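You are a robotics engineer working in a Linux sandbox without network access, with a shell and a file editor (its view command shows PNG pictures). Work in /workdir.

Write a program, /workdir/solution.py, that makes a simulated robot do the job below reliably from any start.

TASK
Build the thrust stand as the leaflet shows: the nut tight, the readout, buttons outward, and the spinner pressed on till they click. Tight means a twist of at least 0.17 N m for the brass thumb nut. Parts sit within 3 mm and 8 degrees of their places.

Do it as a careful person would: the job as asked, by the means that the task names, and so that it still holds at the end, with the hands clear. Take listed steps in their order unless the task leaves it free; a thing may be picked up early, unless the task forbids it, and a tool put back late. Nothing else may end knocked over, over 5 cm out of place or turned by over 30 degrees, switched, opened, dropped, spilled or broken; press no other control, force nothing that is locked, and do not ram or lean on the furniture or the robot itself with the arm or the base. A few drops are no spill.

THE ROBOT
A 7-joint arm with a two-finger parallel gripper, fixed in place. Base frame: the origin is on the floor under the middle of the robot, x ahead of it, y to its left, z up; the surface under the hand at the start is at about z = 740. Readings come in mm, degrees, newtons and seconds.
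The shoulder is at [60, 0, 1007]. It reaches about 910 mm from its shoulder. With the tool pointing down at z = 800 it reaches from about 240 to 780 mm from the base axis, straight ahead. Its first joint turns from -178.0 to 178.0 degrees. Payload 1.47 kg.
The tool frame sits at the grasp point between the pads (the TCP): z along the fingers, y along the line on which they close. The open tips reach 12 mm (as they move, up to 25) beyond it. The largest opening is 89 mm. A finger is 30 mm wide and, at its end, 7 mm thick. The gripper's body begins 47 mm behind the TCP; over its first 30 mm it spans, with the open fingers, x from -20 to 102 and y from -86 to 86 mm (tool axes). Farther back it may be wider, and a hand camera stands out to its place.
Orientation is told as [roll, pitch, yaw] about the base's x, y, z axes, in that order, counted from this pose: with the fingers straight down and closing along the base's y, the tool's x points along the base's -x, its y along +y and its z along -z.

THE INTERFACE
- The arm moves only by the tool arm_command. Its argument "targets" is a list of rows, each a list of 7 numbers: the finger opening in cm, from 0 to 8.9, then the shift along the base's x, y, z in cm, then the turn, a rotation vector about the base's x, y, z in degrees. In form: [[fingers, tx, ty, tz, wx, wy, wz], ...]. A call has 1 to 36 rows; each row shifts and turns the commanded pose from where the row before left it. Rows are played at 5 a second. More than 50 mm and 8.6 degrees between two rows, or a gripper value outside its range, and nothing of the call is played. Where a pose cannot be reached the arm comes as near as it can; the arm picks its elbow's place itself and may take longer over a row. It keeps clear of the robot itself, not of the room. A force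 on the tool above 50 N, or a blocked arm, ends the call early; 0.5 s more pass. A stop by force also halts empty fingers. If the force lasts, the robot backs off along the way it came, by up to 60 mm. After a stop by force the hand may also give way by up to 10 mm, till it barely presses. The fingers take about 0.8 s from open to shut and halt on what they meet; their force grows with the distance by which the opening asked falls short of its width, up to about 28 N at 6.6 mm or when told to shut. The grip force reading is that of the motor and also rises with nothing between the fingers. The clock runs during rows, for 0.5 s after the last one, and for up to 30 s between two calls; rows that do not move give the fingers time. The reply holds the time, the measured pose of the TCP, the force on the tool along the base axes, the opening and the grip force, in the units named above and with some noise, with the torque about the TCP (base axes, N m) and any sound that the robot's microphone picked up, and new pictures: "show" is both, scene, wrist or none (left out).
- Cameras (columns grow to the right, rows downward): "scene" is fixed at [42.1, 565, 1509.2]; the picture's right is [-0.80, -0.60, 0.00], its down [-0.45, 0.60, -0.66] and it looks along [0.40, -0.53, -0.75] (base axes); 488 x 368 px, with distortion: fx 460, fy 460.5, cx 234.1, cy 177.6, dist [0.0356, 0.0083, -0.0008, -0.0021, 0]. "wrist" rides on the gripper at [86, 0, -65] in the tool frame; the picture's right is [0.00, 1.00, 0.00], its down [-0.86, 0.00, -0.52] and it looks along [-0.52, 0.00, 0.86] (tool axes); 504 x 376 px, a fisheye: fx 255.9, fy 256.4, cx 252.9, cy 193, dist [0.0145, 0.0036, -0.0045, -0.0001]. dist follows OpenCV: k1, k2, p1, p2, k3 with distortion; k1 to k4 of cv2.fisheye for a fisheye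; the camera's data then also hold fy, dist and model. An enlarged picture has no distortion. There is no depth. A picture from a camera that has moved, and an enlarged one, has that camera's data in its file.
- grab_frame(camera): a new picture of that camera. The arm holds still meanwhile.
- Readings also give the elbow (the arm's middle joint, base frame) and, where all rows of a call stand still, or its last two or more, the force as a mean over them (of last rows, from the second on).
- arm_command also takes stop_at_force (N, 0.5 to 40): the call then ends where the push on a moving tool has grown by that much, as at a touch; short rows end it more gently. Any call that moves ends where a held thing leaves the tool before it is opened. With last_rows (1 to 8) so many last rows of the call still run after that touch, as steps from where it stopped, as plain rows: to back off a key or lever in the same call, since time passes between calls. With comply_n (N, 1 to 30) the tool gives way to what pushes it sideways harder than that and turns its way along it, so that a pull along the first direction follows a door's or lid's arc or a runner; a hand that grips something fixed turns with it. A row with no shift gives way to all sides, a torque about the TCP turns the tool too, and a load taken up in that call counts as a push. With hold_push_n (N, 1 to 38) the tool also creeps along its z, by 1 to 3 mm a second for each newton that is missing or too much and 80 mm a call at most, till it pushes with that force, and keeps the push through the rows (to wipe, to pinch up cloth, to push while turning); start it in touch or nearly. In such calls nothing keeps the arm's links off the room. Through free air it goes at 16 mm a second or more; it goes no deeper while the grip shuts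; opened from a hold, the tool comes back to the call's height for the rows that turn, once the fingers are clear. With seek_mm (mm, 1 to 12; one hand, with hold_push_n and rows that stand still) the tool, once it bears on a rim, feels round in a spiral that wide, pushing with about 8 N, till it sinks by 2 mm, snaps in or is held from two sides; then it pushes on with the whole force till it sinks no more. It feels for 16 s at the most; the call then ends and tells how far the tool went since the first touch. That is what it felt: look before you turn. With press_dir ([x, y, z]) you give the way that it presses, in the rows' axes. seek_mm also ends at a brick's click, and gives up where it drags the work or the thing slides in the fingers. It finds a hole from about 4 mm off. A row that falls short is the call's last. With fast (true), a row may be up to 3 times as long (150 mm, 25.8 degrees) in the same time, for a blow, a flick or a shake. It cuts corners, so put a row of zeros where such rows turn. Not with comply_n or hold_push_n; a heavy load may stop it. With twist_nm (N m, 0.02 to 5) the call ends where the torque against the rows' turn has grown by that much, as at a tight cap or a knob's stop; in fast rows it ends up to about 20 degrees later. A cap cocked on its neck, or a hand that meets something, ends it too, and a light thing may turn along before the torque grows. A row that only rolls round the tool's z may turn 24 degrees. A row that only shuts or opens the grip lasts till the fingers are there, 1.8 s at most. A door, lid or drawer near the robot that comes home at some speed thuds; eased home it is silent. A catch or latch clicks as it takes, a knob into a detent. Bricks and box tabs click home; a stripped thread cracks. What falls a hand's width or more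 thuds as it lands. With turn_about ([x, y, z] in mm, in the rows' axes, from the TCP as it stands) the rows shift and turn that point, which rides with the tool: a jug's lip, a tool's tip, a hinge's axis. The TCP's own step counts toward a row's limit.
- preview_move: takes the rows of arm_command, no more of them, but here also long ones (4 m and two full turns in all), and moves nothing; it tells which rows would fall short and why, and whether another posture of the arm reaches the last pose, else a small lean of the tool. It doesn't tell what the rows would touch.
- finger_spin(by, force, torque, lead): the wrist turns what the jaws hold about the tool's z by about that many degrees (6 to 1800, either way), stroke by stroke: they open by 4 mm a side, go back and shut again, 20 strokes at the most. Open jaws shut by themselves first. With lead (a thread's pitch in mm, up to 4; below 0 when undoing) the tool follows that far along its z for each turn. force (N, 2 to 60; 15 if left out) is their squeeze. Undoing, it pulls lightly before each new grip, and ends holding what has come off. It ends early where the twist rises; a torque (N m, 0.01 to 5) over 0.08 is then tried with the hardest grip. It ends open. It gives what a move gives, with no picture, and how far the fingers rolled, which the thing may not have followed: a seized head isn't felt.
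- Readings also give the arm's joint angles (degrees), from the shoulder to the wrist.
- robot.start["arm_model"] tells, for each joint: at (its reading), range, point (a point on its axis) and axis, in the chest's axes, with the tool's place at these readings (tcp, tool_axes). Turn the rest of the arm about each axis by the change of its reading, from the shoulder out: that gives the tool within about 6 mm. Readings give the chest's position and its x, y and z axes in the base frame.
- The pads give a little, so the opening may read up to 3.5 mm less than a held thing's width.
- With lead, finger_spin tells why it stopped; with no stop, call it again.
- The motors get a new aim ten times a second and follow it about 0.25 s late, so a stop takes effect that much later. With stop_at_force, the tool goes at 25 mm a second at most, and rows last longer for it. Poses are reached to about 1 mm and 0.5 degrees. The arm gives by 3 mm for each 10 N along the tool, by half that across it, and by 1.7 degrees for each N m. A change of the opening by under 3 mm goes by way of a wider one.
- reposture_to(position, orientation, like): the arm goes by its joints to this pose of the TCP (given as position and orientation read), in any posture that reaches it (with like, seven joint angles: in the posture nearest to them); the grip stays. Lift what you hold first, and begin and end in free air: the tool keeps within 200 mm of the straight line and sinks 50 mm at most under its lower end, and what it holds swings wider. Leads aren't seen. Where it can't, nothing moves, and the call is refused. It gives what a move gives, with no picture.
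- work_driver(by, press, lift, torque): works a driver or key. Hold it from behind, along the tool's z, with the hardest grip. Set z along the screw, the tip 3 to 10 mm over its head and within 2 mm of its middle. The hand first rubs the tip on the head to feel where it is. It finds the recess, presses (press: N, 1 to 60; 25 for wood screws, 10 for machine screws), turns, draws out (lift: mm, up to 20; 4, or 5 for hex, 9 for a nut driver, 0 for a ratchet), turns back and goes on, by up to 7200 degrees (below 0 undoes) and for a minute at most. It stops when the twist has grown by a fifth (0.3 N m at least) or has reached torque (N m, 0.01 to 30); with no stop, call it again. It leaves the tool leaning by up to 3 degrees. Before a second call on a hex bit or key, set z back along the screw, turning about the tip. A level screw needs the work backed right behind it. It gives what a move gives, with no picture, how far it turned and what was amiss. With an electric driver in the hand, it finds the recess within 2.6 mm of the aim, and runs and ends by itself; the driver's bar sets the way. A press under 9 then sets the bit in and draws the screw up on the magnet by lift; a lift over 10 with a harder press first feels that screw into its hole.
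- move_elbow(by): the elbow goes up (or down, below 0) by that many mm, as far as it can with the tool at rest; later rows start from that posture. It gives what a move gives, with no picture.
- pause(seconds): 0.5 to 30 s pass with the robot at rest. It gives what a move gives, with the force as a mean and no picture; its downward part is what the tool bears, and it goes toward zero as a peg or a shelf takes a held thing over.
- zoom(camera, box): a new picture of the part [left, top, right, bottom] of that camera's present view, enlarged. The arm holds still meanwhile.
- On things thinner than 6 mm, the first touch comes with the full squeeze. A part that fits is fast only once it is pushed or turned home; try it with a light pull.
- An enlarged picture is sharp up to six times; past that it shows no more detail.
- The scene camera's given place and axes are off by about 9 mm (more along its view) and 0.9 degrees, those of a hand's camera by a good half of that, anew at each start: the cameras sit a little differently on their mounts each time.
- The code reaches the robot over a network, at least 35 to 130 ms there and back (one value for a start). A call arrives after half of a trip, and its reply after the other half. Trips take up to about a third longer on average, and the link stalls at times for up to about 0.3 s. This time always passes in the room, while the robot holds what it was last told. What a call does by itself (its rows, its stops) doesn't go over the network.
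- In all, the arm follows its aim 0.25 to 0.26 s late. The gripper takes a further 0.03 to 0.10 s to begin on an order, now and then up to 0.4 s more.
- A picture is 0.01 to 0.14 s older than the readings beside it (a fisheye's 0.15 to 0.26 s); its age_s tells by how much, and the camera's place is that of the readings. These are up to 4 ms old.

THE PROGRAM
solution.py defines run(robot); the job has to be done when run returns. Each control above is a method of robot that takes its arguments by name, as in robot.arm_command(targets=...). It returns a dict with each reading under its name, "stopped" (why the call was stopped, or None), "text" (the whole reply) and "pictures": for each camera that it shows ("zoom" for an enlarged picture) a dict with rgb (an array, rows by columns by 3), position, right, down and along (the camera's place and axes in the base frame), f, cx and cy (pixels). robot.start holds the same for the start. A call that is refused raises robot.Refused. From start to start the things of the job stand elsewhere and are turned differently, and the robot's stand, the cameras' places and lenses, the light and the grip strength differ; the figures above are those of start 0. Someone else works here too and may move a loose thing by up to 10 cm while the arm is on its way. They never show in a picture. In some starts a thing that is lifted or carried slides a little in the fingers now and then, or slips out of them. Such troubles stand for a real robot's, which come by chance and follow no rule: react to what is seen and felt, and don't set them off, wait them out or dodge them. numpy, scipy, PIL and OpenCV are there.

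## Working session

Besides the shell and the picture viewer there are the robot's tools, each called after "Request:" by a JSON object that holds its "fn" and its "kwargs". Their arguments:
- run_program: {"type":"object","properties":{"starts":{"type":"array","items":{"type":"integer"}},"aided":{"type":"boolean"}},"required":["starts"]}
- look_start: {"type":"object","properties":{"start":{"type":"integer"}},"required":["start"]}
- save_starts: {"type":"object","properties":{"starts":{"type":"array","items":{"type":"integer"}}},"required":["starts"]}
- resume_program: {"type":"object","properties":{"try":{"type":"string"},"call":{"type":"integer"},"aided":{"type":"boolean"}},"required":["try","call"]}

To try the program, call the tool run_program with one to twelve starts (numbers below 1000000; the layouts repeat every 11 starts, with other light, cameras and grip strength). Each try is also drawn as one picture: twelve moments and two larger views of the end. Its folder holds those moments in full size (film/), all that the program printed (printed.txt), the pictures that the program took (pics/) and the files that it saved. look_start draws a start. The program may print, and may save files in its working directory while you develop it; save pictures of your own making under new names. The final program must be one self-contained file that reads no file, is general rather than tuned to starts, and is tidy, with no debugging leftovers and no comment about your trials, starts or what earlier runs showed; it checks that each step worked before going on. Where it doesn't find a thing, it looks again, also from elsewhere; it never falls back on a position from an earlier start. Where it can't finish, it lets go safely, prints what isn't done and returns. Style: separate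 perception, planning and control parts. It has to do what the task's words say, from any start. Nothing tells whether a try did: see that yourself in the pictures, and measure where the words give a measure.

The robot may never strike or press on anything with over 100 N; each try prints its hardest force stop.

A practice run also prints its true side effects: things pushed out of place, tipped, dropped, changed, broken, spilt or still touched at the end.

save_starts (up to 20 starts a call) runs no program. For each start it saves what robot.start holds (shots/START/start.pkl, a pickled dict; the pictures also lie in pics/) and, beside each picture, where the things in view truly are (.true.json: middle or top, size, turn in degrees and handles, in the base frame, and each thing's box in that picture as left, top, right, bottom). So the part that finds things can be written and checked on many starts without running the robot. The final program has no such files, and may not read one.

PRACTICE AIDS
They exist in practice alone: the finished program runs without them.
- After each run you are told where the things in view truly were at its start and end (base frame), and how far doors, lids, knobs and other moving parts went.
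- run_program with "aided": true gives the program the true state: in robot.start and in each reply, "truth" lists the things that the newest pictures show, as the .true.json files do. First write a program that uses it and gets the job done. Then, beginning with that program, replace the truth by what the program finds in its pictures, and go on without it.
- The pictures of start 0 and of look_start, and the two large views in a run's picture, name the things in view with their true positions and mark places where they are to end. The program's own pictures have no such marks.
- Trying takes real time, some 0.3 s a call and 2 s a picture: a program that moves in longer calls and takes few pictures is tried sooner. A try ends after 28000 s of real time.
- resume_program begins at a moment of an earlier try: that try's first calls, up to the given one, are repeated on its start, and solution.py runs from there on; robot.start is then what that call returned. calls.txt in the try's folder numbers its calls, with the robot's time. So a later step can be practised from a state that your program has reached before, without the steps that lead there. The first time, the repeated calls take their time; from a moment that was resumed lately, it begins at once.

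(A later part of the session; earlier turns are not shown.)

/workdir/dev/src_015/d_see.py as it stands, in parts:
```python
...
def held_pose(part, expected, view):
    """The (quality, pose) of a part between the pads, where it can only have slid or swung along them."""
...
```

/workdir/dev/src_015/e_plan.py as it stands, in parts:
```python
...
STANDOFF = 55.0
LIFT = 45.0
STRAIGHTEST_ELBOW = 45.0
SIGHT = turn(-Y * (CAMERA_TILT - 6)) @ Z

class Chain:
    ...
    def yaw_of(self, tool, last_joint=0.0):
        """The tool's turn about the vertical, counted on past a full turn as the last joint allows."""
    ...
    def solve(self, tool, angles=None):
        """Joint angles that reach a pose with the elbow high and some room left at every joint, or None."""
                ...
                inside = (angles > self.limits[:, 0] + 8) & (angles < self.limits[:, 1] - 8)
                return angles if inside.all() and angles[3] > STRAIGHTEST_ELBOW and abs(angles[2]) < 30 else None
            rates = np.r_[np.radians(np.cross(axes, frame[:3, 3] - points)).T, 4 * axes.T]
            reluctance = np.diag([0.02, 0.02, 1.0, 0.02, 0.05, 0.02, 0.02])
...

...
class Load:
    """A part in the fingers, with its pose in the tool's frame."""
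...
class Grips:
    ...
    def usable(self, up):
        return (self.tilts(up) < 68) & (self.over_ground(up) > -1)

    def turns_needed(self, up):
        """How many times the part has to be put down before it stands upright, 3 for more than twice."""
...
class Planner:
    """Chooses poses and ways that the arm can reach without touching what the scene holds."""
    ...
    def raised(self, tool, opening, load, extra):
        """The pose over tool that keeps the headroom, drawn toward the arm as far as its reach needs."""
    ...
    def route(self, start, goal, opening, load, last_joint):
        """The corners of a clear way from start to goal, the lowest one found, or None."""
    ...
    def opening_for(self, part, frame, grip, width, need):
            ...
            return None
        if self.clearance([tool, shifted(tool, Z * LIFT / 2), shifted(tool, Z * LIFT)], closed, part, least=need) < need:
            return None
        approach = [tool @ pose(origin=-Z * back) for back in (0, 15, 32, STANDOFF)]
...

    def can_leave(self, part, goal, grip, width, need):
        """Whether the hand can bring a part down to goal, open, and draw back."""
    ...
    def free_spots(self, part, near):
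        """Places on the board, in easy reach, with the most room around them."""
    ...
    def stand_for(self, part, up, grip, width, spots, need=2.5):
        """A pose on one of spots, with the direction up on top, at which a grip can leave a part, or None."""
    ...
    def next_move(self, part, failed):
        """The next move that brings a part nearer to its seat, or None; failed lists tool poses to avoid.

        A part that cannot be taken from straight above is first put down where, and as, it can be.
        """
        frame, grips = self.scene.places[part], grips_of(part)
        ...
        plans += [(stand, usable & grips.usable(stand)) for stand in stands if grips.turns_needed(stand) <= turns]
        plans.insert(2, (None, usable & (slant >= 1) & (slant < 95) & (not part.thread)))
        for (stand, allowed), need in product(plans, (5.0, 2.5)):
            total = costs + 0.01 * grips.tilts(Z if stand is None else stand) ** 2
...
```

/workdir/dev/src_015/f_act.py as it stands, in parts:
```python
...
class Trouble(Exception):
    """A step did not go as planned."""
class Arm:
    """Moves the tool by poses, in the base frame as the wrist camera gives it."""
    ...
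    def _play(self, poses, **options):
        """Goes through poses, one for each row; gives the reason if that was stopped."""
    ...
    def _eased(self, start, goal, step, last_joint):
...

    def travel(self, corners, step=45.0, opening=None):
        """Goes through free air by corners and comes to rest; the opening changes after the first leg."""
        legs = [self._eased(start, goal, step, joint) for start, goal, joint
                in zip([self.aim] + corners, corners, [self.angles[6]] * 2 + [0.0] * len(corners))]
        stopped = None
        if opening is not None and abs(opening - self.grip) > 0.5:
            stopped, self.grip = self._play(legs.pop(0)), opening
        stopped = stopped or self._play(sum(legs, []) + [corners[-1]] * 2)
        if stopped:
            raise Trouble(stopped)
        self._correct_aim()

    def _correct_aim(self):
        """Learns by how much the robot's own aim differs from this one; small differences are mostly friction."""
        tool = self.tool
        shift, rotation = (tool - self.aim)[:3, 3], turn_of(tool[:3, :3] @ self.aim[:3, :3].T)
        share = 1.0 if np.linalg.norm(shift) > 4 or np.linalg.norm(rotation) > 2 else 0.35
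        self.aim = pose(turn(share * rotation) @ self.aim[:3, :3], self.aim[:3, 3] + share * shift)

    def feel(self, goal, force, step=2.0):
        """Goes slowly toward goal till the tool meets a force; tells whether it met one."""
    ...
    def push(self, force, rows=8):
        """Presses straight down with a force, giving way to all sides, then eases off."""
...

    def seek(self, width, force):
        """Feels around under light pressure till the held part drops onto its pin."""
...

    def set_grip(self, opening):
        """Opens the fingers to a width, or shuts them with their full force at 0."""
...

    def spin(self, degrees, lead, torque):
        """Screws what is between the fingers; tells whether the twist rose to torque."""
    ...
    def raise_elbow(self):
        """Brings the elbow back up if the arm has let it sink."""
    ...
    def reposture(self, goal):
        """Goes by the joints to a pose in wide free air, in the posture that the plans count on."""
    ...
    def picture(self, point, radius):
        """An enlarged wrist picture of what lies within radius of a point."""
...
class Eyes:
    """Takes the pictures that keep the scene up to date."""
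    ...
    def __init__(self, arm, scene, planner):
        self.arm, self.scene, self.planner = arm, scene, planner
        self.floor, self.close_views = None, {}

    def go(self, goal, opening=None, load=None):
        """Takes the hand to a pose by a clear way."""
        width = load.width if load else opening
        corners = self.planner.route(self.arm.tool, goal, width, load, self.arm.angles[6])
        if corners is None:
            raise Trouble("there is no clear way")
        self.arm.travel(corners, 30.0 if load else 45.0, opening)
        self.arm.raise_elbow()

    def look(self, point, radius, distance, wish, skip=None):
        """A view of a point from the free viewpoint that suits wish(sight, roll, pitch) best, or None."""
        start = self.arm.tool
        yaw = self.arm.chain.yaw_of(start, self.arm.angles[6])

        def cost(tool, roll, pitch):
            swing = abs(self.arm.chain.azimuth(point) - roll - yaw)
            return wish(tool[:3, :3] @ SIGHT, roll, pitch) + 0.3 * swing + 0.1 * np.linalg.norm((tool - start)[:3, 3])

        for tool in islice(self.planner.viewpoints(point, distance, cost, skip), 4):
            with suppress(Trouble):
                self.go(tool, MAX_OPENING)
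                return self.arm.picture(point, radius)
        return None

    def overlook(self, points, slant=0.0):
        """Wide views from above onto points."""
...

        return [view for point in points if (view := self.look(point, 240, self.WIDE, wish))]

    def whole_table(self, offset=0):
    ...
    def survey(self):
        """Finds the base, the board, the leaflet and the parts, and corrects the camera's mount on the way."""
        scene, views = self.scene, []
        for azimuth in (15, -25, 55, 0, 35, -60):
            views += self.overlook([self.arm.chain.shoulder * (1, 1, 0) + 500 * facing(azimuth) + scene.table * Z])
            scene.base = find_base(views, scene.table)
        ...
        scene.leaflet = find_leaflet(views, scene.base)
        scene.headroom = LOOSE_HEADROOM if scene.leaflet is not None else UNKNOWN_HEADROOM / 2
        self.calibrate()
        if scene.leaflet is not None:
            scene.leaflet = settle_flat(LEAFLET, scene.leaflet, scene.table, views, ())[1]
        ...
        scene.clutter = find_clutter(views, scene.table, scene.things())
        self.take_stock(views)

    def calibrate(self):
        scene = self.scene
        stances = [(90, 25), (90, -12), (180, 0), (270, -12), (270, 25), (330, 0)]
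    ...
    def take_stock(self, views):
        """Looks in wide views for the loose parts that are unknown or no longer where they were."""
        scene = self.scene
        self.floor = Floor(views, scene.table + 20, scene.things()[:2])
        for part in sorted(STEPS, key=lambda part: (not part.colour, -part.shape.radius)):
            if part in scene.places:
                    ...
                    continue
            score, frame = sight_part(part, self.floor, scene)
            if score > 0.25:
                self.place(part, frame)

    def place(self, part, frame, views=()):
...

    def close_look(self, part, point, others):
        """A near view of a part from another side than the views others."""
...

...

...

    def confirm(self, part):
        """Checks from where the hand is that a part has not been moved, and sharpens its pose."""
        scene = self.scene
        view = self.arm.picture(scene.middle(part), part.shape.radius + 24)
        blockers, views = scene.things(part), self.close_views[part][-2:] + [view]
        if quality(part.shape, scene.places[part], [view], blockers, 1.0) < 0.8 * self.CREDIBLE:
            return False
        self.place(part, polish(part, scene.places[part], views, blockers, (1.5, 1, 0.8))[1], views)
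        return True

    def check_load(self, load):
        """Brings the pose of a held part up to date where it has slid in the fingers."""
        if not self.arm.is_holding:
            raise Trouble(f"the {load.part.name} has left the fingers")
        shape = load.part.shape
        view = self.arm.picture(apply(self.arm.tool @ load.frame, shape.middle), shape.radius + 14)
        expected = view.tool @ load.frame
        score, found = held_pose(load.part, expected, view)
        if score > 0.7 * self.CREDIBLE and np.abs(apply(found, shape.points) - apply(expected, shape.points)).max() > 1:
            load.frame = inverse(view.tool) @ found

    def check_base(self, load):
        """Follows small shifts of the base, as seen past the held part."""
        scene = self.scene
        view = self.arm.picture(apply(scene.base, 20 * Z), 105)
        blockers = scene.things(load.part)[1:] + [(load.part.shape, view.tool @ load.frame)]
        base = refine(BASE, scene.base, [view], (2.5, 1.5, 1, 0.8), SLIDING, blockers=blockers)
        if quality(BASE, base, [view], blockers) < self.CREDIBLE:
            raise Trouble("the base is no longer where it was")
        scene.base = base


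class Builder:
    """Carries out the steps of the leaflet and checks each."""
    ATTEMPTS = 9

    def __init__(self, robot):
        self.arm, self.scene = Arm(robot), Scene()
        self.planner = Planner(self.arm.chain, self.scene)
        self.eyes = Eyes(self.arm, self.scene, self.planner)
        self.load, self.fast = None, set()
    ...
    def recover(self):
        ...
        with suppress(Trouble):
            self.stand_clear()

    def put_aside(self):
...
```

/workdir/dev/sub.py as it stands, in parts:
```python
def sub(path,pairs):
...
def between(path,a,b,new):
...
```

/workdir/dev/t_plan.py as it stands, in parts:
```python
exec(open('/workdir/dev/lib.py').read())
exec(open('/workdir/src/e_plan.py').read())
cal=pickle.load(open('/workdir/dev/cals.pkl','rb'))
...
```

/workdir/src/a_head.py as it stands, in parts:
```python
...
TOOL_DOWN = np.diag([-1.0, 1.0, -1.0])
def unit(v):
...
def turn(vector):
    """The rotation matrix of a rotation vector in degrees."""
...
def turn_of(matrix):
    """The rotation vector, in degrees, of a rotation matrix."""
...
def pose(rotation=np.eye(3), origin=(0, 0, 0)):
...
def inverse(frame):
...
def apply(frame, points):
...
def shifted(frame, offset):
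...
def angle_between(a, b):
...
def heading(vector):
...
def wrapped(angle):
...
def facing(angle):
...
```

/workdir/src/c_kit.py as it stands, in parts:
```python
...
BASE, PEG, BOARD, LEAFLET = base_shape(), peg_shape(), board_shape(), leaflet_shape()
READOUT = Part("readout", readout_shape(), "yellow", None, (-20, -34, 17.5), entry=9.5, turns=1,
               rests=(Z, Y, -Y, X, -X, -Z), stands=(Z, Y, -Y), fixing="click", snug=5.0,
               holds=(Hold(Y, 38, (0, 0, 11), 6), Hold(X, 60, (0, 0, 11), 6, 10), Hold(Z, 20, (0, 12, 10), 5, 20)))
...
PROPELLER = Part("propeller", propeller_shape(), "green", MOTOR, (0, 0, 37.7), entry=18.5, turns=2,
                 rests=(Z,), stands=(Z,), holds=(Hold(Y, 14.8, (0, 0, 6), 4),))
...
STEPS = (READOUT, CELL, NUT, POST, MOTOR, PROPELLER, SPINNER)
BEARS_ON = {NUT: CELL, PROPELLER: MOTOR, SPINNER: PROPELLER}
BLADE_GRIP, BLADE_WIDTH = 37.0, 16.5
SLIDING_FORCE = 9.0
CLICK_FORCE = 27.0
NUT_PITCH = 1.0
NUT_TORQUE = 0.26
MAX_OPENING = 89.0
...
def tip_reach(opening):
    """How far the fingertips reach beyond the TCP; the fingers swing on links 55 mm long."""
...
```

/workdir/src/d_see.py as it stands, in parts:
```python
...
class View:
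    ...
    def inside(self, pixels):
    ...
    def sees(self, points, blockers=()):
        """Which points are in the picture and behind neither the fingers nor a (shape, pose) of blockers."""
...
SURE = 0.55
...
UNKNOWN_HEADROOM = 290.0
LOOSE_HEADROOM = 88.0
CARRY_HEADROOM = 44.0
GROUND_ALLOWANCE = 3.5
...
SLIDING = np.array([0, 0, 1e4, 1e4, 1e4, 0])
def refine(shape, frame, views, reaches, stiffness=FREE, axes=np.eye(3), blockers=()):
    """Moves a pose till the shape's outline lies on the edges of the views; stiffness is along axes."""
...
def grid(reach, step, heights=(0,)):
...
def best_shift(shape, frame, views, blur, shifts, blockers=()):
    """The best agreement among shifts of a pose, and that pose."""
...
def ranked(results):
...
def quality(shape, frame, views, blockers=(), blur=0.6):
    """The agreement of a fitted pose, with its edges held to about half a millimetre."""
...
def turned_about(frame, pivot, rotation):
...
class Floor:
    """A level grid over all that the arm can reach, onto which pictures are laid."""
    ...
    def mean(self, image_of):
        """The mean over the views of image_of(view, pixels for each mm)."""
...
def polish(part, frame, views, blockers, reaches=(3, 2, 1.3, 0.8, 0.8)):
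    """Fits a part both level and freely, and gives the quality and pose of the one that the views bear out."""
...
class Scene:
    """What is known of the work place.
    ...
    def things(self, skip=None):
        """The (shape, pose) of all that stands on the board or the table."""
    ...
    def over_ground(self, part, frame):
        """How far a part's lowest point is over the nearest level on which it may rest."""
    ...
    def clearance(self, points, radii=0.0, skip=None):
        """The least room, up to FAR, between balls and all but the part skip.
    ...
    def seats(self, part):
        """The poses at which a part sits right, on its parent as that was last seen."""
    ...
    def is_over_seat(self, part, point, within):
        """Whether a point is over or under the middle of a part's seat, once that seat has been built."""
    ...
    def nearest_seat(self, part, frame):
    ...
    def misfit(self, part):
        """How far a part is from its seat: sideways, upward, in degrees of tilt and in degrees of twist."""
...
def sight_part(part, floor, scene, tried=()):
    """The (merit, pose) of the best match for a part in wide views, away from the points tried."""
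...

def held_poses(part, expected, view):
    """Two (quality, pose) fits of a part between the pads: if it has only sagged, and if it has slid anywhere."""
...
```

```bash
cd /workdir; cat > /tmp/e.py <<'E'
exec(open('/workdir/dev/sub.py').read())
between('src/d_see.py','def held_poses(','','''def held_pose(part, expected, view, anywhere=False):
    """The (quality, pose) of a part between the pads that has sagged a little, or that may have slid anywhere.

    One view hardly tells a shift along the line of sight, so a small shift is put down to gravity.
    """
    shape, across = part.shape, view.tool[:3, 1]
    ahead = unit(np.cross(across, Z))
    axes, pad = np.c_[ahead, across, np.cross(ahead, across)], apply(view.tool, Z * 18)
    if anywhere:
        starts = [turned_about(expected, pad, turn(across * angle)) for angle in range(-30, 31, 3)]
        shifts = grid(18, 1.2)[:, [0, 2, 1]]
    else:
        starts = [expected @ pose(turn(Z * angle)) for angle in (range(-12, 13, 2) if part is PROPELLER else [0])]
        shifts = np.outer(np.arange(-6, 2.1, 0.5), Z)
    start = ranked(best_shift(shape, start, [view], 1.0, shifts @ axes.T) for start in starts)[0][1]
    stiffness = np.array([0.05 if anywhere else 8.0, 0.5, 0.05, 0.5, 0.1, 0.5])
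    fit = refine(shape, start, [view], (2, 1.5, 1.5, 1.2, 1, 1), stiffness, axes)
    return quality(shape, fit, [view]), fit


''')
sub('src/e_plan.py',[
('STRAIGHTEST_ELBOW = 45.0\n','RAKE_STROKE = 40.0\nSTRAIGHTEST_ELBOW, TIGHTEST_ELBOW = 45.0, 158.0\n'),
('''                return angles if inside.all() and angles[3] > STRAIGHTEST_ELBOW and abs(angles[2]) < 30 else None
''','''                easy = STRAIGHTEST_ELBOW < angles[3] < TIGHTEST_ELBOW and abs(angles[2]) < 30
                return angles if inside.all() and easy else None
'''),
('(self.over_ground(up) > -1)','(self.over_ground(up) > 0.5)'),
('''        if self.clearance([tool, shifted(tool, Z * LIFT / 2), shifted(tool, Z * LIFT)], closed, part, least=need) < need:
''','''        if self.clearance([shifted(tool, Z * up) for up in (0, LIFT / 2, LIFT)], closed, part, least=need) < need:
'''),
('''        A part that cannot be taken from straight above is first put down where, and as, it can be.
        """''','''        A part that cannot be taken from straight above is first put down where, and as, it can be. It is
        fitted with a slanting hand only where that has not helped.
        """'''),
('''        plans.insert(2, (None, usable & (slant >= 1) & (slant < 95) & (not part.thread)))
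''','''        handy = any(np.linalg.norm((spot - self.scene.middle(part))[:2]) < 30 for spot in spots)
        rank = 1 + sum(grips.turns_needed(stand) < turns for stand in stands) if handy else len(plans)
        plans.insert(rank, (None, usable & (slant >= 1) & (slant < 95)))
'''),
])
s=open('src/e_plan.py').read().rstrip()+'''

    def rake_for(self, part):
        """The ends of a level stroke of the shut fingers that pushes a hemmed-in part into the open, or None."""
        scene, middle = self.scene, self.scene.middle(part)
        points = apply(scene.places[part], part.shape.points)
        foot, top = points[:, 2].min(), points[:, 2].max()

        def merit(way):
            room = min(scene.clearance(points + share * RAKE_STROKE * way + 6 * Z, skip=part) for share in (0.4, 1))
            return room - 0.03 * np.linalg.norm(middle + RAKE_STROKE * way - scene.board[:3, 3])

        ways = sorted((facing(angle) for angle in range(0, 360, 20)), key=merit, reverse=True)
        for way, rise, back, flip in product(ways, (4, 11, 18), (10, 18, 28), (90, -90)):
            origin = middle + way * (((points - middle) @ way).min() - back)
            start = pose(turn(Z * (heading(way) + flip)) @ TOOL_DOWN, (*origin[:2], foot + rise + tip_reach(0)))
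            end = shifted(start, way * (RAKE_STROKE + back - 7))
            if (foot + rise < top - 1.5 and self.clearance([start, shifted(start, Z * LIFT)], 0, least=2) >= 2
                    and self.clearance(self.chain.way(start, end, (0.3, 0.6, 1)), 0, part, least=2) >= 2):
                return start, end
        return None

    def swing_for(self, near):
        """The poses by which fingers astride one blade turn the propeller into line, or None."""
        frame = self.scene.places[PROPELLER]
        seat = self.scene.nearest_seat(PROPELLER, frame)
        twist = wrapped(heading(frame[:3, 0]) - heading(seat[:3, 0]))
        options = []
        for blade, flip in product((1, -1), (0, 180)):
            end = seat @ pose(turn(Z * flip) @ TOOL_DOWN, (blade * BLADE_GRIP, 0, tip_reach(BLADE_WIDTH) - 2))
            angles = np.linspace(twist, 0, 2 + int(abs(twist) / 10))
            tools = [turned_about(end, seat[:3, 3], turn(Z * angle)) for angle in angles]
            yaws = [self.chain.yaw_of(tool) for tool in (near, tools[0], tools[-1])]
            if abs(yaws[2] - yaws[1]) < 100 and self.clearance(tools, BLADE_WIDTH + 10, PROPELLER, least=2) >= 2:
                options.append((-abs(yaws[1] - yaws[0]), tools))
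        return ranked(options)[0][1] if options else None


'''
open('src/e_plan.py','w').write(s)

f='src/f_act.py'
between(f,'    def travel(self','    def _correct_aim','''    def travel(self, corners, step=45.0, opening=None):
        """Goes through free air by corners and comes to rest; the opening changes after the first leg."""
        legs = [self._eased(start, goal, step, joint) for start, goal, joint
                in zip([self.aim] + corners, corners, [self.angles[6]] * 2 + [0.0] * len(corners))]
        legs[-1] += [corners[-1]] * 2
        for leg in legs:
            held = self.opening if self.is_holding else None
            if stopped := self._play(leg):
                raise Trouble(stopped)
            if held and abs(self.opening - held) > 2.5:
                raise Trouble("it has slipped in the fingers")
            self.grip = self.grip if opening is None else opening
        missed = np.linalg.norm((self.tool - self.aim)[:3, 3])
        self._correct_aim()
        if missed > 15:
            raise Trouble("the arm did not get there")

''')
between(f,'    def seek(self','    def set_grip','')
between(f,'    def go(self, goal','    def look(self','''    def go(self, goal, opening=None, load=None):
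        """Takes the hand to a pose by a clear way."""
        if not load and abs(self.arm.angles[2]) > 60:
            self.stand_clear()
        width = load.width if load else opening
        corners = self.planner.route(self.arm.tool, goal, width, load, self.arm.angles[6])
        if corners is None:
            raise Trouble("there is no clear way")
        self.arm.travel(corners, 30.0 if load else 45.0, opening)
        self.arm.raise_elbow()

    def stand_clear(self):
        """Lifts the empty hand over the whole stand, and sets the arm's posture right if it has drifted."""
        arm, chain = self.arm, self.arm.chain
        with suppress(Trouble):
            arm.travel([self.planner.raised(arm.tool, arm.opening, None, STAND_HEADROOM - self.scene.headroom)], 30)
        if chain.solve(arm.tool) is None or abs(arm.angles[2]) > 40:
            azimuth = chain.azimuth(arm.tool[:3, 3])
            spot = chain.shoulder * (1, 1, 0) + 400 * facing(azimuth) + Z * (self.scene.table + 360)
            with suppress(Trouble):
                arm.travel([pose(arm.tool[:3, :3], spot)], 30)
            arm.reposture(pose(turn(Z * (azimuth - 180)) @ TOOL_DOWN, spot))

''')
sub(f,[
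('        self.floor, self.close_views = None, {}\n','        self.close_views, self.last_seen, self.is_oriented = {}, {}, False\n'),
('''        return [view for point in points if (view''','''        self.stand_clear()
        return [view for point in points if (view'''),
('''        scene, views = self.scene, []
        for azimuth''','''        scene, views = self.scene, []
        scene.places, scene.base, scene.headroom = {}, None, UNKNOWN_HEADROOM
        for azimuth'''),
('''        scene.headroom = LOOSE_HEADROOM if scene.leaflet is not None else UNKNOWN_HEADROOM / 2
        self.calibrate()
''','''        scene.headroom = STAND_HEADROOM if scene.leaflet is None or scene.fitted else LOOSE_HEADROOM
        self.calibrate()
        for part in scene.fitted:
            self.place(part, scene.seats(part)[0])
'''),
('''        self.take_stock(views)

    def calibrate''','''        self.take_stock(views)
        self.is_oriented = True

    def calibrate'''),
('''        """Looks in wide views for the loose parts that are unknown or no longer where they were."""
        scene = self.scene
        self.floor = Floor(views, scene.table + 20, scene.things()[:2])
''','''        """Looks in wide views for the loose parts that are unknown or no longer where they were."""
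        scene = self.scene
        floor = Floor(views, scene.table + 20, scene.things()[:2])
'''),
('''            score, frame = sight_part(part, self.floor, scene)
            if score > 0.25:
                self.place(part, frame)
''','''            merit, frame = sight_part(part, floor, scene)
            if merit > 0.25:
                self.place(part, frame)
        return floor
'''),
])
between(f,'    def close_look(self','    def confirm(self','''    def lose(self, part, point):
        self.scene.places.pop(part, None)
        self.last_seen[part] = point

    def close_look(self, part, point, others):
        """A near view of a part from another side than the views others."""
        def wish(sight, *_):
            apart = [angle_between(sight, point - view.eye) for view in others]
            return 2 * abs(angle_between(sight, -Z) - 32) + 8 * sum(max(0.0, 48 - angle) for angle in apart)

        return self.look(point, part.shape.radius + 24, self.CLOSE, wish, part)

    def inspect(self, part):
        """Measures a part from near; tells whether it is about where it was thought to be."""
        scene, views, point, score = self.scene, [], self.scene.middle(part), 0.0
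        for count in (2, 3):
            for _ in range(count - len(views)):
                views += filter(None, [self.close_look(part, point, views)])
            if not views:
                break
            score, frame = polish(part, scene.places[part], views, scene.things(part))
            if score < SURE or not self.close_views[part]:
                found = fit_part(part, point, 14, views, scene)
                score, frame = found if found[0] > score + 0.02 else (score, frame)
            if score > SURE or score < 0.7 * self.CREDIBLE:
                break
        if score < self.CREDIBLE or scene.over_ground(part, frame) < -5:
            self.lose(part, point)
            return False
        on_seat = scene.is_over_seat(part, apply(frame, part.shape.middle), 12)
        self.place(part, frame if on_seat else grounded(part, frame, views, scene), views)
        return True

    def locate(self, part):
        """Measures a part; if it is not where it was, looks around there and then over the whole table."""
        scene = self.scene
        if part in scene.places and self.inspect(part):
            return
        searches = [(self.whole_table(), 10), (self.whole_table(80), 25)]
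        if (last := self.last_seen.get(part)) is not None:
            around = [(*(last + 80 * facing(angle))[:2], scene.table) for angle in (45, 135, 225, 315)]
            searches.insert(0, (np.array(around), 0))
        for points, slant in searches:
            floor, tried = self.take_stock(self.overlook(points, slant)), []
            for _ in range(3):
                if part not in scene.places:
                    merit, frame = sight_part(part, floor, scene, tried)
                    if merit < 0.15:
                        break
                    self.place(part, frame)
                tried.append(scene.middle(part))
                if self.inspect(part):
                    return
            if last is not None and scene.is_over_seat(part, last, 40):
                self.place(part, scene.seats(part)[0])
                if self.inspect(part):
                    return
        raise LookupError(f"the {part.name} is not to be found")

''')
between(f,'    def confirm(self','','''    def confirm(self, part):
        """Checks from where the hand is that a part has not been moved, and sharpens its pose."""
        scene = self.scene
        view = self.arm.picture(scene.middle(part), part.shape.radius + 24)
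        blockers, views = scene.things(part), self.close_views[part][-2:] + [view]
        if quality(part.shape, scene.places[part], [view], blockers, 1.0) < 0.8 * self.CREDIBLE:
            return False
        frame = polish(part, scene.places[part], views, blockers, (1.5, 1, 0.8))[1]
        self.place(part, grounded(part, frame, views, scene), views)
        return True

    def check_load(self, load):
        """Brings the pose of a held part up to date; tells whether it is still near enough to how it was taken."""
        if not self.arm.is_holding:
            raise Trouble("it has left the fingers")
        shape = load.part.shape
        view = self.arm.picture(apply(self.arm.tool @ load.frame, shape.middle), shape.radius + 14)
        expected = view.tool @ load.frame
        score, found = held_pose(load.part, expected, view)
        is_near = score > 0.9 * self.CREDIBLE
        if not is_near:
            score, found = held_pose(load.part, expected, view, anywhere=True)
        if (is_near or score > 0.5) and np.abs(apply(found, shape.points) - apply(expected, shape.points)).max() > 1:
            load.frame = inverse(view.tool) @ found
        return is_near

    def check_base(self, load):
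        """Follows small shifts of the base, where that can be seen past the held part."""
        scene = self.scene
        view = self.arm.picture(apply(scene.base, 20 * Z), 105)
        blockers = scene.things(load.part)[1:] + [(load.part.shape, view.tool @ load.frame)]
        if view.sees(apply(scene.base, BASE.points), blockers).mean() < 0.2:
            return
        base = refine(BASE, scene.base, [view], (2.5, 1.5, 1, 0.8), SLIDING, blockers=blockers)
        if quality(BASE, base, [view], blockers) < 0.8 * self.CREDIBLE:
            self.is_oriented = False
            raise Trouble("the base is no longer where it was")
        scene.base = base


class Builder:
    """Carries out the steps of the leaflet and checks each."""
    ROUNDS = 18
    PECKS = ((0, 0), (1.4, 0), (-1.4, 0), (0, 1.3), (0, -1.3), (2.8, 0), (-2.8, 0))

    def __init__(self, robot):
        self.arm, self.scene = Arm(robot), Scene()
        self.planner = Planner(self.arm.chain, self.scene)
        self.eyes = Eyes(self.arm, self.scene, self.planner)
        self.load, self.fast, self.failed_grips = None, set(), []

    def build(self):
        """Works on the first open step till none is left, starting from a new look after any trouble."""
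        fitted, rounds = self.scene.fitted, Counter()
        while len(fitted) < len(STEPS):
            part = STEPS[len(fitted)]
            rounds[part] += 1
            if rounds[part] > self.ROUNDS:
                raise Trouble(f"the {part.name} would not go on")
            try:
                if not self.eyes.is_oriented:
                    self.eyes.survey()
                self.advance(part)
            except Trouble as trouble:
                print(f"{part.name}: {trouble}")
                self.free_hand()
                self.review()

    def sits_within(self, part, height, twist=6.0):
        """Whether a part, as last measured, is upright on its seat and at most a height over it."""
        if not self.scene.is_over_seat(part, self.scene.middle(part), 15):
            return False
        return all(np.less(self.scene.misfit(part), (2.5, height, 6.0, twist)))

    def is_home(self, part):
        twist = 3.5 if part is PROPELLER else 6.0
        return self.sits_within(part, 1.6, twist) and (part in self.fast or not part.fixing)

    def advance(self, part):
        """Looks at a part and does the next thing that it needs."""
        self.eyes.locate(part)
        if self.is_home(part):
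            self.accept(part)
        elif part is PROPELLER and self.sits_within(part, 1.6, 180):
            self.swing_propeller()
        elif part.fixing == "screw" and self.sits_within(part, part.snug + 2.5):
            self.tighten(part)
        elif part.fixing == "click" and self.sits_within(part, part.entry - 2):
            self.press_home(part)
        elif not self.fast.intersection(STEPS[STEPS.index(part) + 1:]):
            self.fast.discard(part)
            self.bring(part)

    def accept(self, part):
        """Counts a step as done, unless it has disturbed the part that it bears on."""
        self.scene.fitted.append(part)
        under = BEARS_ON.get(part)
        if under and not (self.eyes.inspect(under) and self.is_home(under)):
            del self.scene.fitted[STEPS.index(under):]

    def review(self):
        """Opens the steps again whose parts are not fast and have been knocked off their seats."""
        fitted = self.scene.fitted
        while self.eyes.is_oriented and fitted and fitted[-1] not in self.fast:
            if self.eyes.inspect(fitted[-1]) and self.is_home(fitted[-1]):
                return
            fitted.pop()

    def bring(self, part):
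        """Takes a part and fits it, or gets it to where it can be taken better."""
        scene = self.scene
        for other in STEPS:
            if (other is not part and other in scene.places and not self.eyes.close_views[other]
                    and np.linalg.norm(scene.middle(other) - scene.middle(part)) < 75 + other.shape.radius):
                self.eyes.inspect(other)
        move = self.planner.next_move(part, self.failed_grips)
        if move is None:
            return self.rake(part)
        self.failed_grips.append(scene.places[part] @ move.grip)
        self.pick(part, move)
        self.failed_grips.clear()
        return self.fit(move.goal) if move.fits else self.set_down(move.goal)

    def rake(self, part):
        """Pushes a hemmed-in part into the open."""
        stroke = self.planner.rake_for(part)
        if stroke is None:
            raise Trouble("there is no way to take it")
        start, end = stroke
        self.reach_down(start, 0.0)
        self.arm.feel(end, 6, step=3)
        self.eyes.place(part, shifted(self.scene.places[part], unit((end - start)[:3, 3]) * RAKE_STROKE))
        self.arm.travel([shifted(self.arm.aim, Z * STANDOFF - 3 * unit((end - start)[:3, 3]))], 10)

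    def reach_down(self, tool, opening):
        """Brings the empty fingers gently down to a pose."""
        self.eyes.go(shifted(tool, Z * 35), opening)
        if self.arm.feel(tool, 4, step=3):
            raise Trouble("the fingers met something on the way to it")

    def pick(self, part, move):
        arm, scene = self.arm, self.scene
        self.eyes.go(scene.places[part] @ move.grip @ pose(origin=-Z * STANDOFF), move.opening)
        if not self.eyes.confirm(part):
            raise Trouble("it is no longer where it was")
        target = scene.places[part] @ move.grip
        touched = arm.feel(target, 4, step=4)
        if np.linalg.norm((arm.tool - target)[:3, 3]) > 3.5:
            arm.travel([target @ pose(origin=-Z * STANDOFF)], 10)
            raise Trouble("the fingers met something on the way to it")
        if touched:
            arm.travel([arm.tool @ pose(origin=-Z * (1 + tip_reach(move.width) - tip_reach(move.opening)))], 3)
        arm.set_grip(0)
        if abs(arm.opening - move.width + 1) > 2.7:
            arm.set_grip(move.opening)
            arm.travel([target @ pose(origin=-Z * STANDOFF)], 10)
            raise Trouble("the fingers did not close on it")
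        slack = inverse(arm.tool) @ target
        slack = pose(turn(turn_of(slack[:3, :3]) * Y), slack[:3, 3] * (1, 0, 1))
        self.load = Load(part, slack @ inverse(move.grip), move.width)
        arm.travel([shifted(arm.aim, Z * LIFT)], 9)
        if part is PROPELLER and scene.peg is None:
            scene.peg = scene.places[part]

    def holding(self, frame):
        """The tool's pose that gives the held part a pose."""
        return frame @ inverse(self.load.frame)

    def gap(self, frame):
        """How far the held part is over a pose."""
        if not self.arm.is_holding:
            raise Trouble("it has left the fingers")
        return (self.arm.tool @ self.load.frame - frame)[2, 3]

    def let_go(self, frame):
        """Opens the fingers, draws them back, and notes where the part has been left."""
        arm, load = self.arm, self.load
        arm.set_grip(min(load.width + 10, MAX_OPENING))
        self.load = None
        self.eyes.place(load.part, frame, self.eyes.close_views[load.part])
        arm.travel([arm.aim @ pose(origin=-Z * STANDOFF)], 10)

    def set_down(self, goal):
        arm, load = self.arm, self.load
        self.eyes.go(self.holding(shifted(goal, Z * 30)), load=load)
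        self.eyes.check_load(load)
        if self.planner.can_leave(load.part, goal, inverse(load.frame), load.width, 0.0):
            arm.travel([self.holding(shifted(goal, Z * 16))], 10)
        arm.feel(shifted(arm.aim, -Z * (self.gap(goal) + 2 * load.part.shape.radius)), 2.5)
        self.let_go(goal)

    def fit(self, seat):
        """Puts the held part onto its pins, peg or stud, trying a little aside where it lands on a rim."""
        arm, load, part = self.arm, self.load, self.load.part
        self.eyes.go(self.holding(shifted(seat, Z * (part.entry + 20))), load=load)
        self.eyes.check_base(load)
        seat, across = self.scene.nearest_seat(part, seat), arm.tool[:3, 1]
        for ahead, aside in self.PECKS:
            aim = shifted(seat, ahead * np.cross(across, Z) + aside * across)
            rest = shifted(aim, Z * part.snug)
            if not (self.eyes.check_load(load) and self.planner.can_leave(part, rest, inverse(load.frame), load.width, 1)):
                raise Trouble("it has slid too far in the fingers")
            arm.travel([self.holding(shifted(aim, Z * (part.entry + 5)))], 8)
            if self.slide_on(rest):
                return self.click_and_leave(seat) if part is READOUT else self.let_go(seat)
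            arm.travel([shifted(arm.aim, Z * (part.entry + 8 - self.gap(seat)))], 5)
        raise Trouble("it does not slide on")

    def slide_on(self, rest):
        """Lowers the held part toward rest, giving way to what guides it; tells whether it got there."""
        part = self.load.part
        self.arm.feel(self.holding(shifted(rest, -Z * 4)), 4)
        if self.gap(rest) > 1.5:
            self.arm.push(SLIDING_FORCE, 6 + int(self.gap(rest) / 3))
        return self.gap(rest) < min(4.0, (part.entry - part.snug) / 2)

    def click_and_leave(self, seat):
        """Presses the held part home; it counts as fast if the last thing heard is its click."""
        part, heard = self.load.part, len(self.arm.sounds)
        self.arm.push(CLICK_FORCE, 10)
        self.let_go(seat)
        if any(word in sound for sound in self.arm.sounds[heard:][-1:] for word in ("snap", "click")):
            self.fast.add(part)

    def press_home(self, part):
        """Presses on the middle of a part with the shut fingertips, clear of its buttons."""
        arm = self.arm
        top = apply(self.scene.places[part], (0, 4 * (part is READOUT), part.shape.high[2]))
        tool = pose(turn(Z * heading(self.scene.base[:3, 0])) @ TOOL_DOWN, top + Z * tip_reach(0))
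        self.reach_down(shifted(tool, Z * 5), 0.0)
        if arm.feel(shifted(tool, -Z * 4), 4):
            arm.push(CLICK_FORCE + 6, 10)
            self.fast.add(part)
        arm.travel([shifted(arm.aim, Z * STANDOFF)], 10)

    def tighten(self, part):
        """Screws the nut down from where it sits on the stud till the twist is reached."""
        arm, hold = self.arm, part.holds[0]
        seat, above = self.scene.seats(part)[0], self.scene.misfit(part)[1]
        origin = seat[:3, 3] + Z * (above + hold.spot[2] - hold.depth + tip_reach(hold.width))
        self.reach_down(pose(turn(Z * (arm.chain.azimuth(origin) - 100)) @ TOOL_DOWN, origin), hold.width + 12)
        if any(arm.spin(1440, NUT_PITCH, NUT_TORQUE) for _ in range(3)):
            self.fast.add(part)
        arm.set_grip(hold.width + 14)
        arm.travel([shifted(arm.aim, Z * STANDOFF)], 10)

    def swing_propeller(self):
        """Turns the propeller on its shaft into line, with the fingers loosely astride one blade."""
        arm, tools = self.arm, self.planner.swing_for(self.arm.tool)
        if tools is None:
            raise Trouble("there is no way to turn it")
        self.reach_down(tools[0], BLADE_WIDTH + 10)
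        if any(arm.feel(tool, 4) for tool in tools[1:]):
            raise Trouble("it does not turn")
        arm.set_grip(BLADE_WIDTH)
        arm.set_grip(BLADE_WIDTH + 10)
        self.eyes.place(PROPELLER, self.scene.nearest_seat(PROPELLER, tools[-1]), self.eyes.close_views[PROPELLER])
        arm.travel([shifted(arm.aim, Z * STANDOFF)], 10)

    def free_hand(self):
        """Puts down what the hand holds, or notes where that must have fallen, and stands clear."""
        arm, scene, load = self.arm, self.scene, self.load
        if load and arm.is_holding:
            with suppress(Trouble):
                self.put_aside()
        if self.load:
            if arm.is_holding:
                with suppress(Trouble):
                    arm.feel(shifted(arm.aim, -Z * 250), 2.5, step=3)
            arm.set_grip(min(load.width + 10, MAX_OPENING))
            self.load, point = None, apply(arm.tool @ load.frame, load.part.shape.middle)
            self.eyes.lose(load.part, point)
            if scene.is_over_seat(load.part, point, 12):
                self.eyes.place(load.part, scene.nearest_seat(load.part, arm.tool @ load.frame))
        self.eyes.stand_clear()

    def put_aside(self):
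        """Sets the held part down on a free spot: standing if that can be done, else as it hangs."""
        arm, load, part = self.arm, self.load, self.load.part
        if arm.opening < load.width - 4:
            hang = apply(arm.tool @ load.frame, part.shape.points)[:, 2].max() - apply(arm.tool, Z * 30)[2]
            load.frame, load.width = inverse(arm.tool) @ shifted(arm.tool @ load.frame, -Z * hang), arm.opening
        spots = self.planner.free_spots(part, arm.tool[:3, 3])
        hanging = (arm.tool @ load.frame)[2, :3]
        for up in sorted(part.stands, key=lambda up: -up @ hanging) + [hanging]:
            goal = self.planner.stand_for(part, up, inverse(load.frame), load.width, spots, 0.0)
            if goal is not None:
                return self.set_down(goal)
        return None


def run(robot):
    builder = Builder(robot)
    try:
        builder.build()
    except (Trouble, LookupError, robot.Refused) as trouble:
        print(f"Stopped: {trouble}.")
    with suppress(Trouble, robot.Refused):
        builder.free_hand()
    missing = [part.name for part in STEPS if part not in builder.scene.fitted]
    print("Not done: " + ", ".join(missing) if missing else "The thrust stand is built.")
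''')
sub('src/d_see.py',[('LOOSE_HEADROOM = 88.0\n','STAND_HEADROOM = 200.0\nLOOSE_HEADROOM = 88.0\n')])
E
python3 /tmp/e.py; sh dev/build.sh; awk 'length>120{print FILENAME": "FNR}' src/*.py; grep -n "clicks\|\.thread\|\.push\b" src/*.py
```

```text
src/f_act.py: 529
src/f_act.py:542:            self.arm.push(SLIDING_FORCE, 6 + int(self.gap(rest) / 3))
src/f_act.py:548:        self.arm.push(CLICK_FORCE, 10)
src/f_act.py:560:            arm.push(CLICK_FORCE + 6, 10)
```

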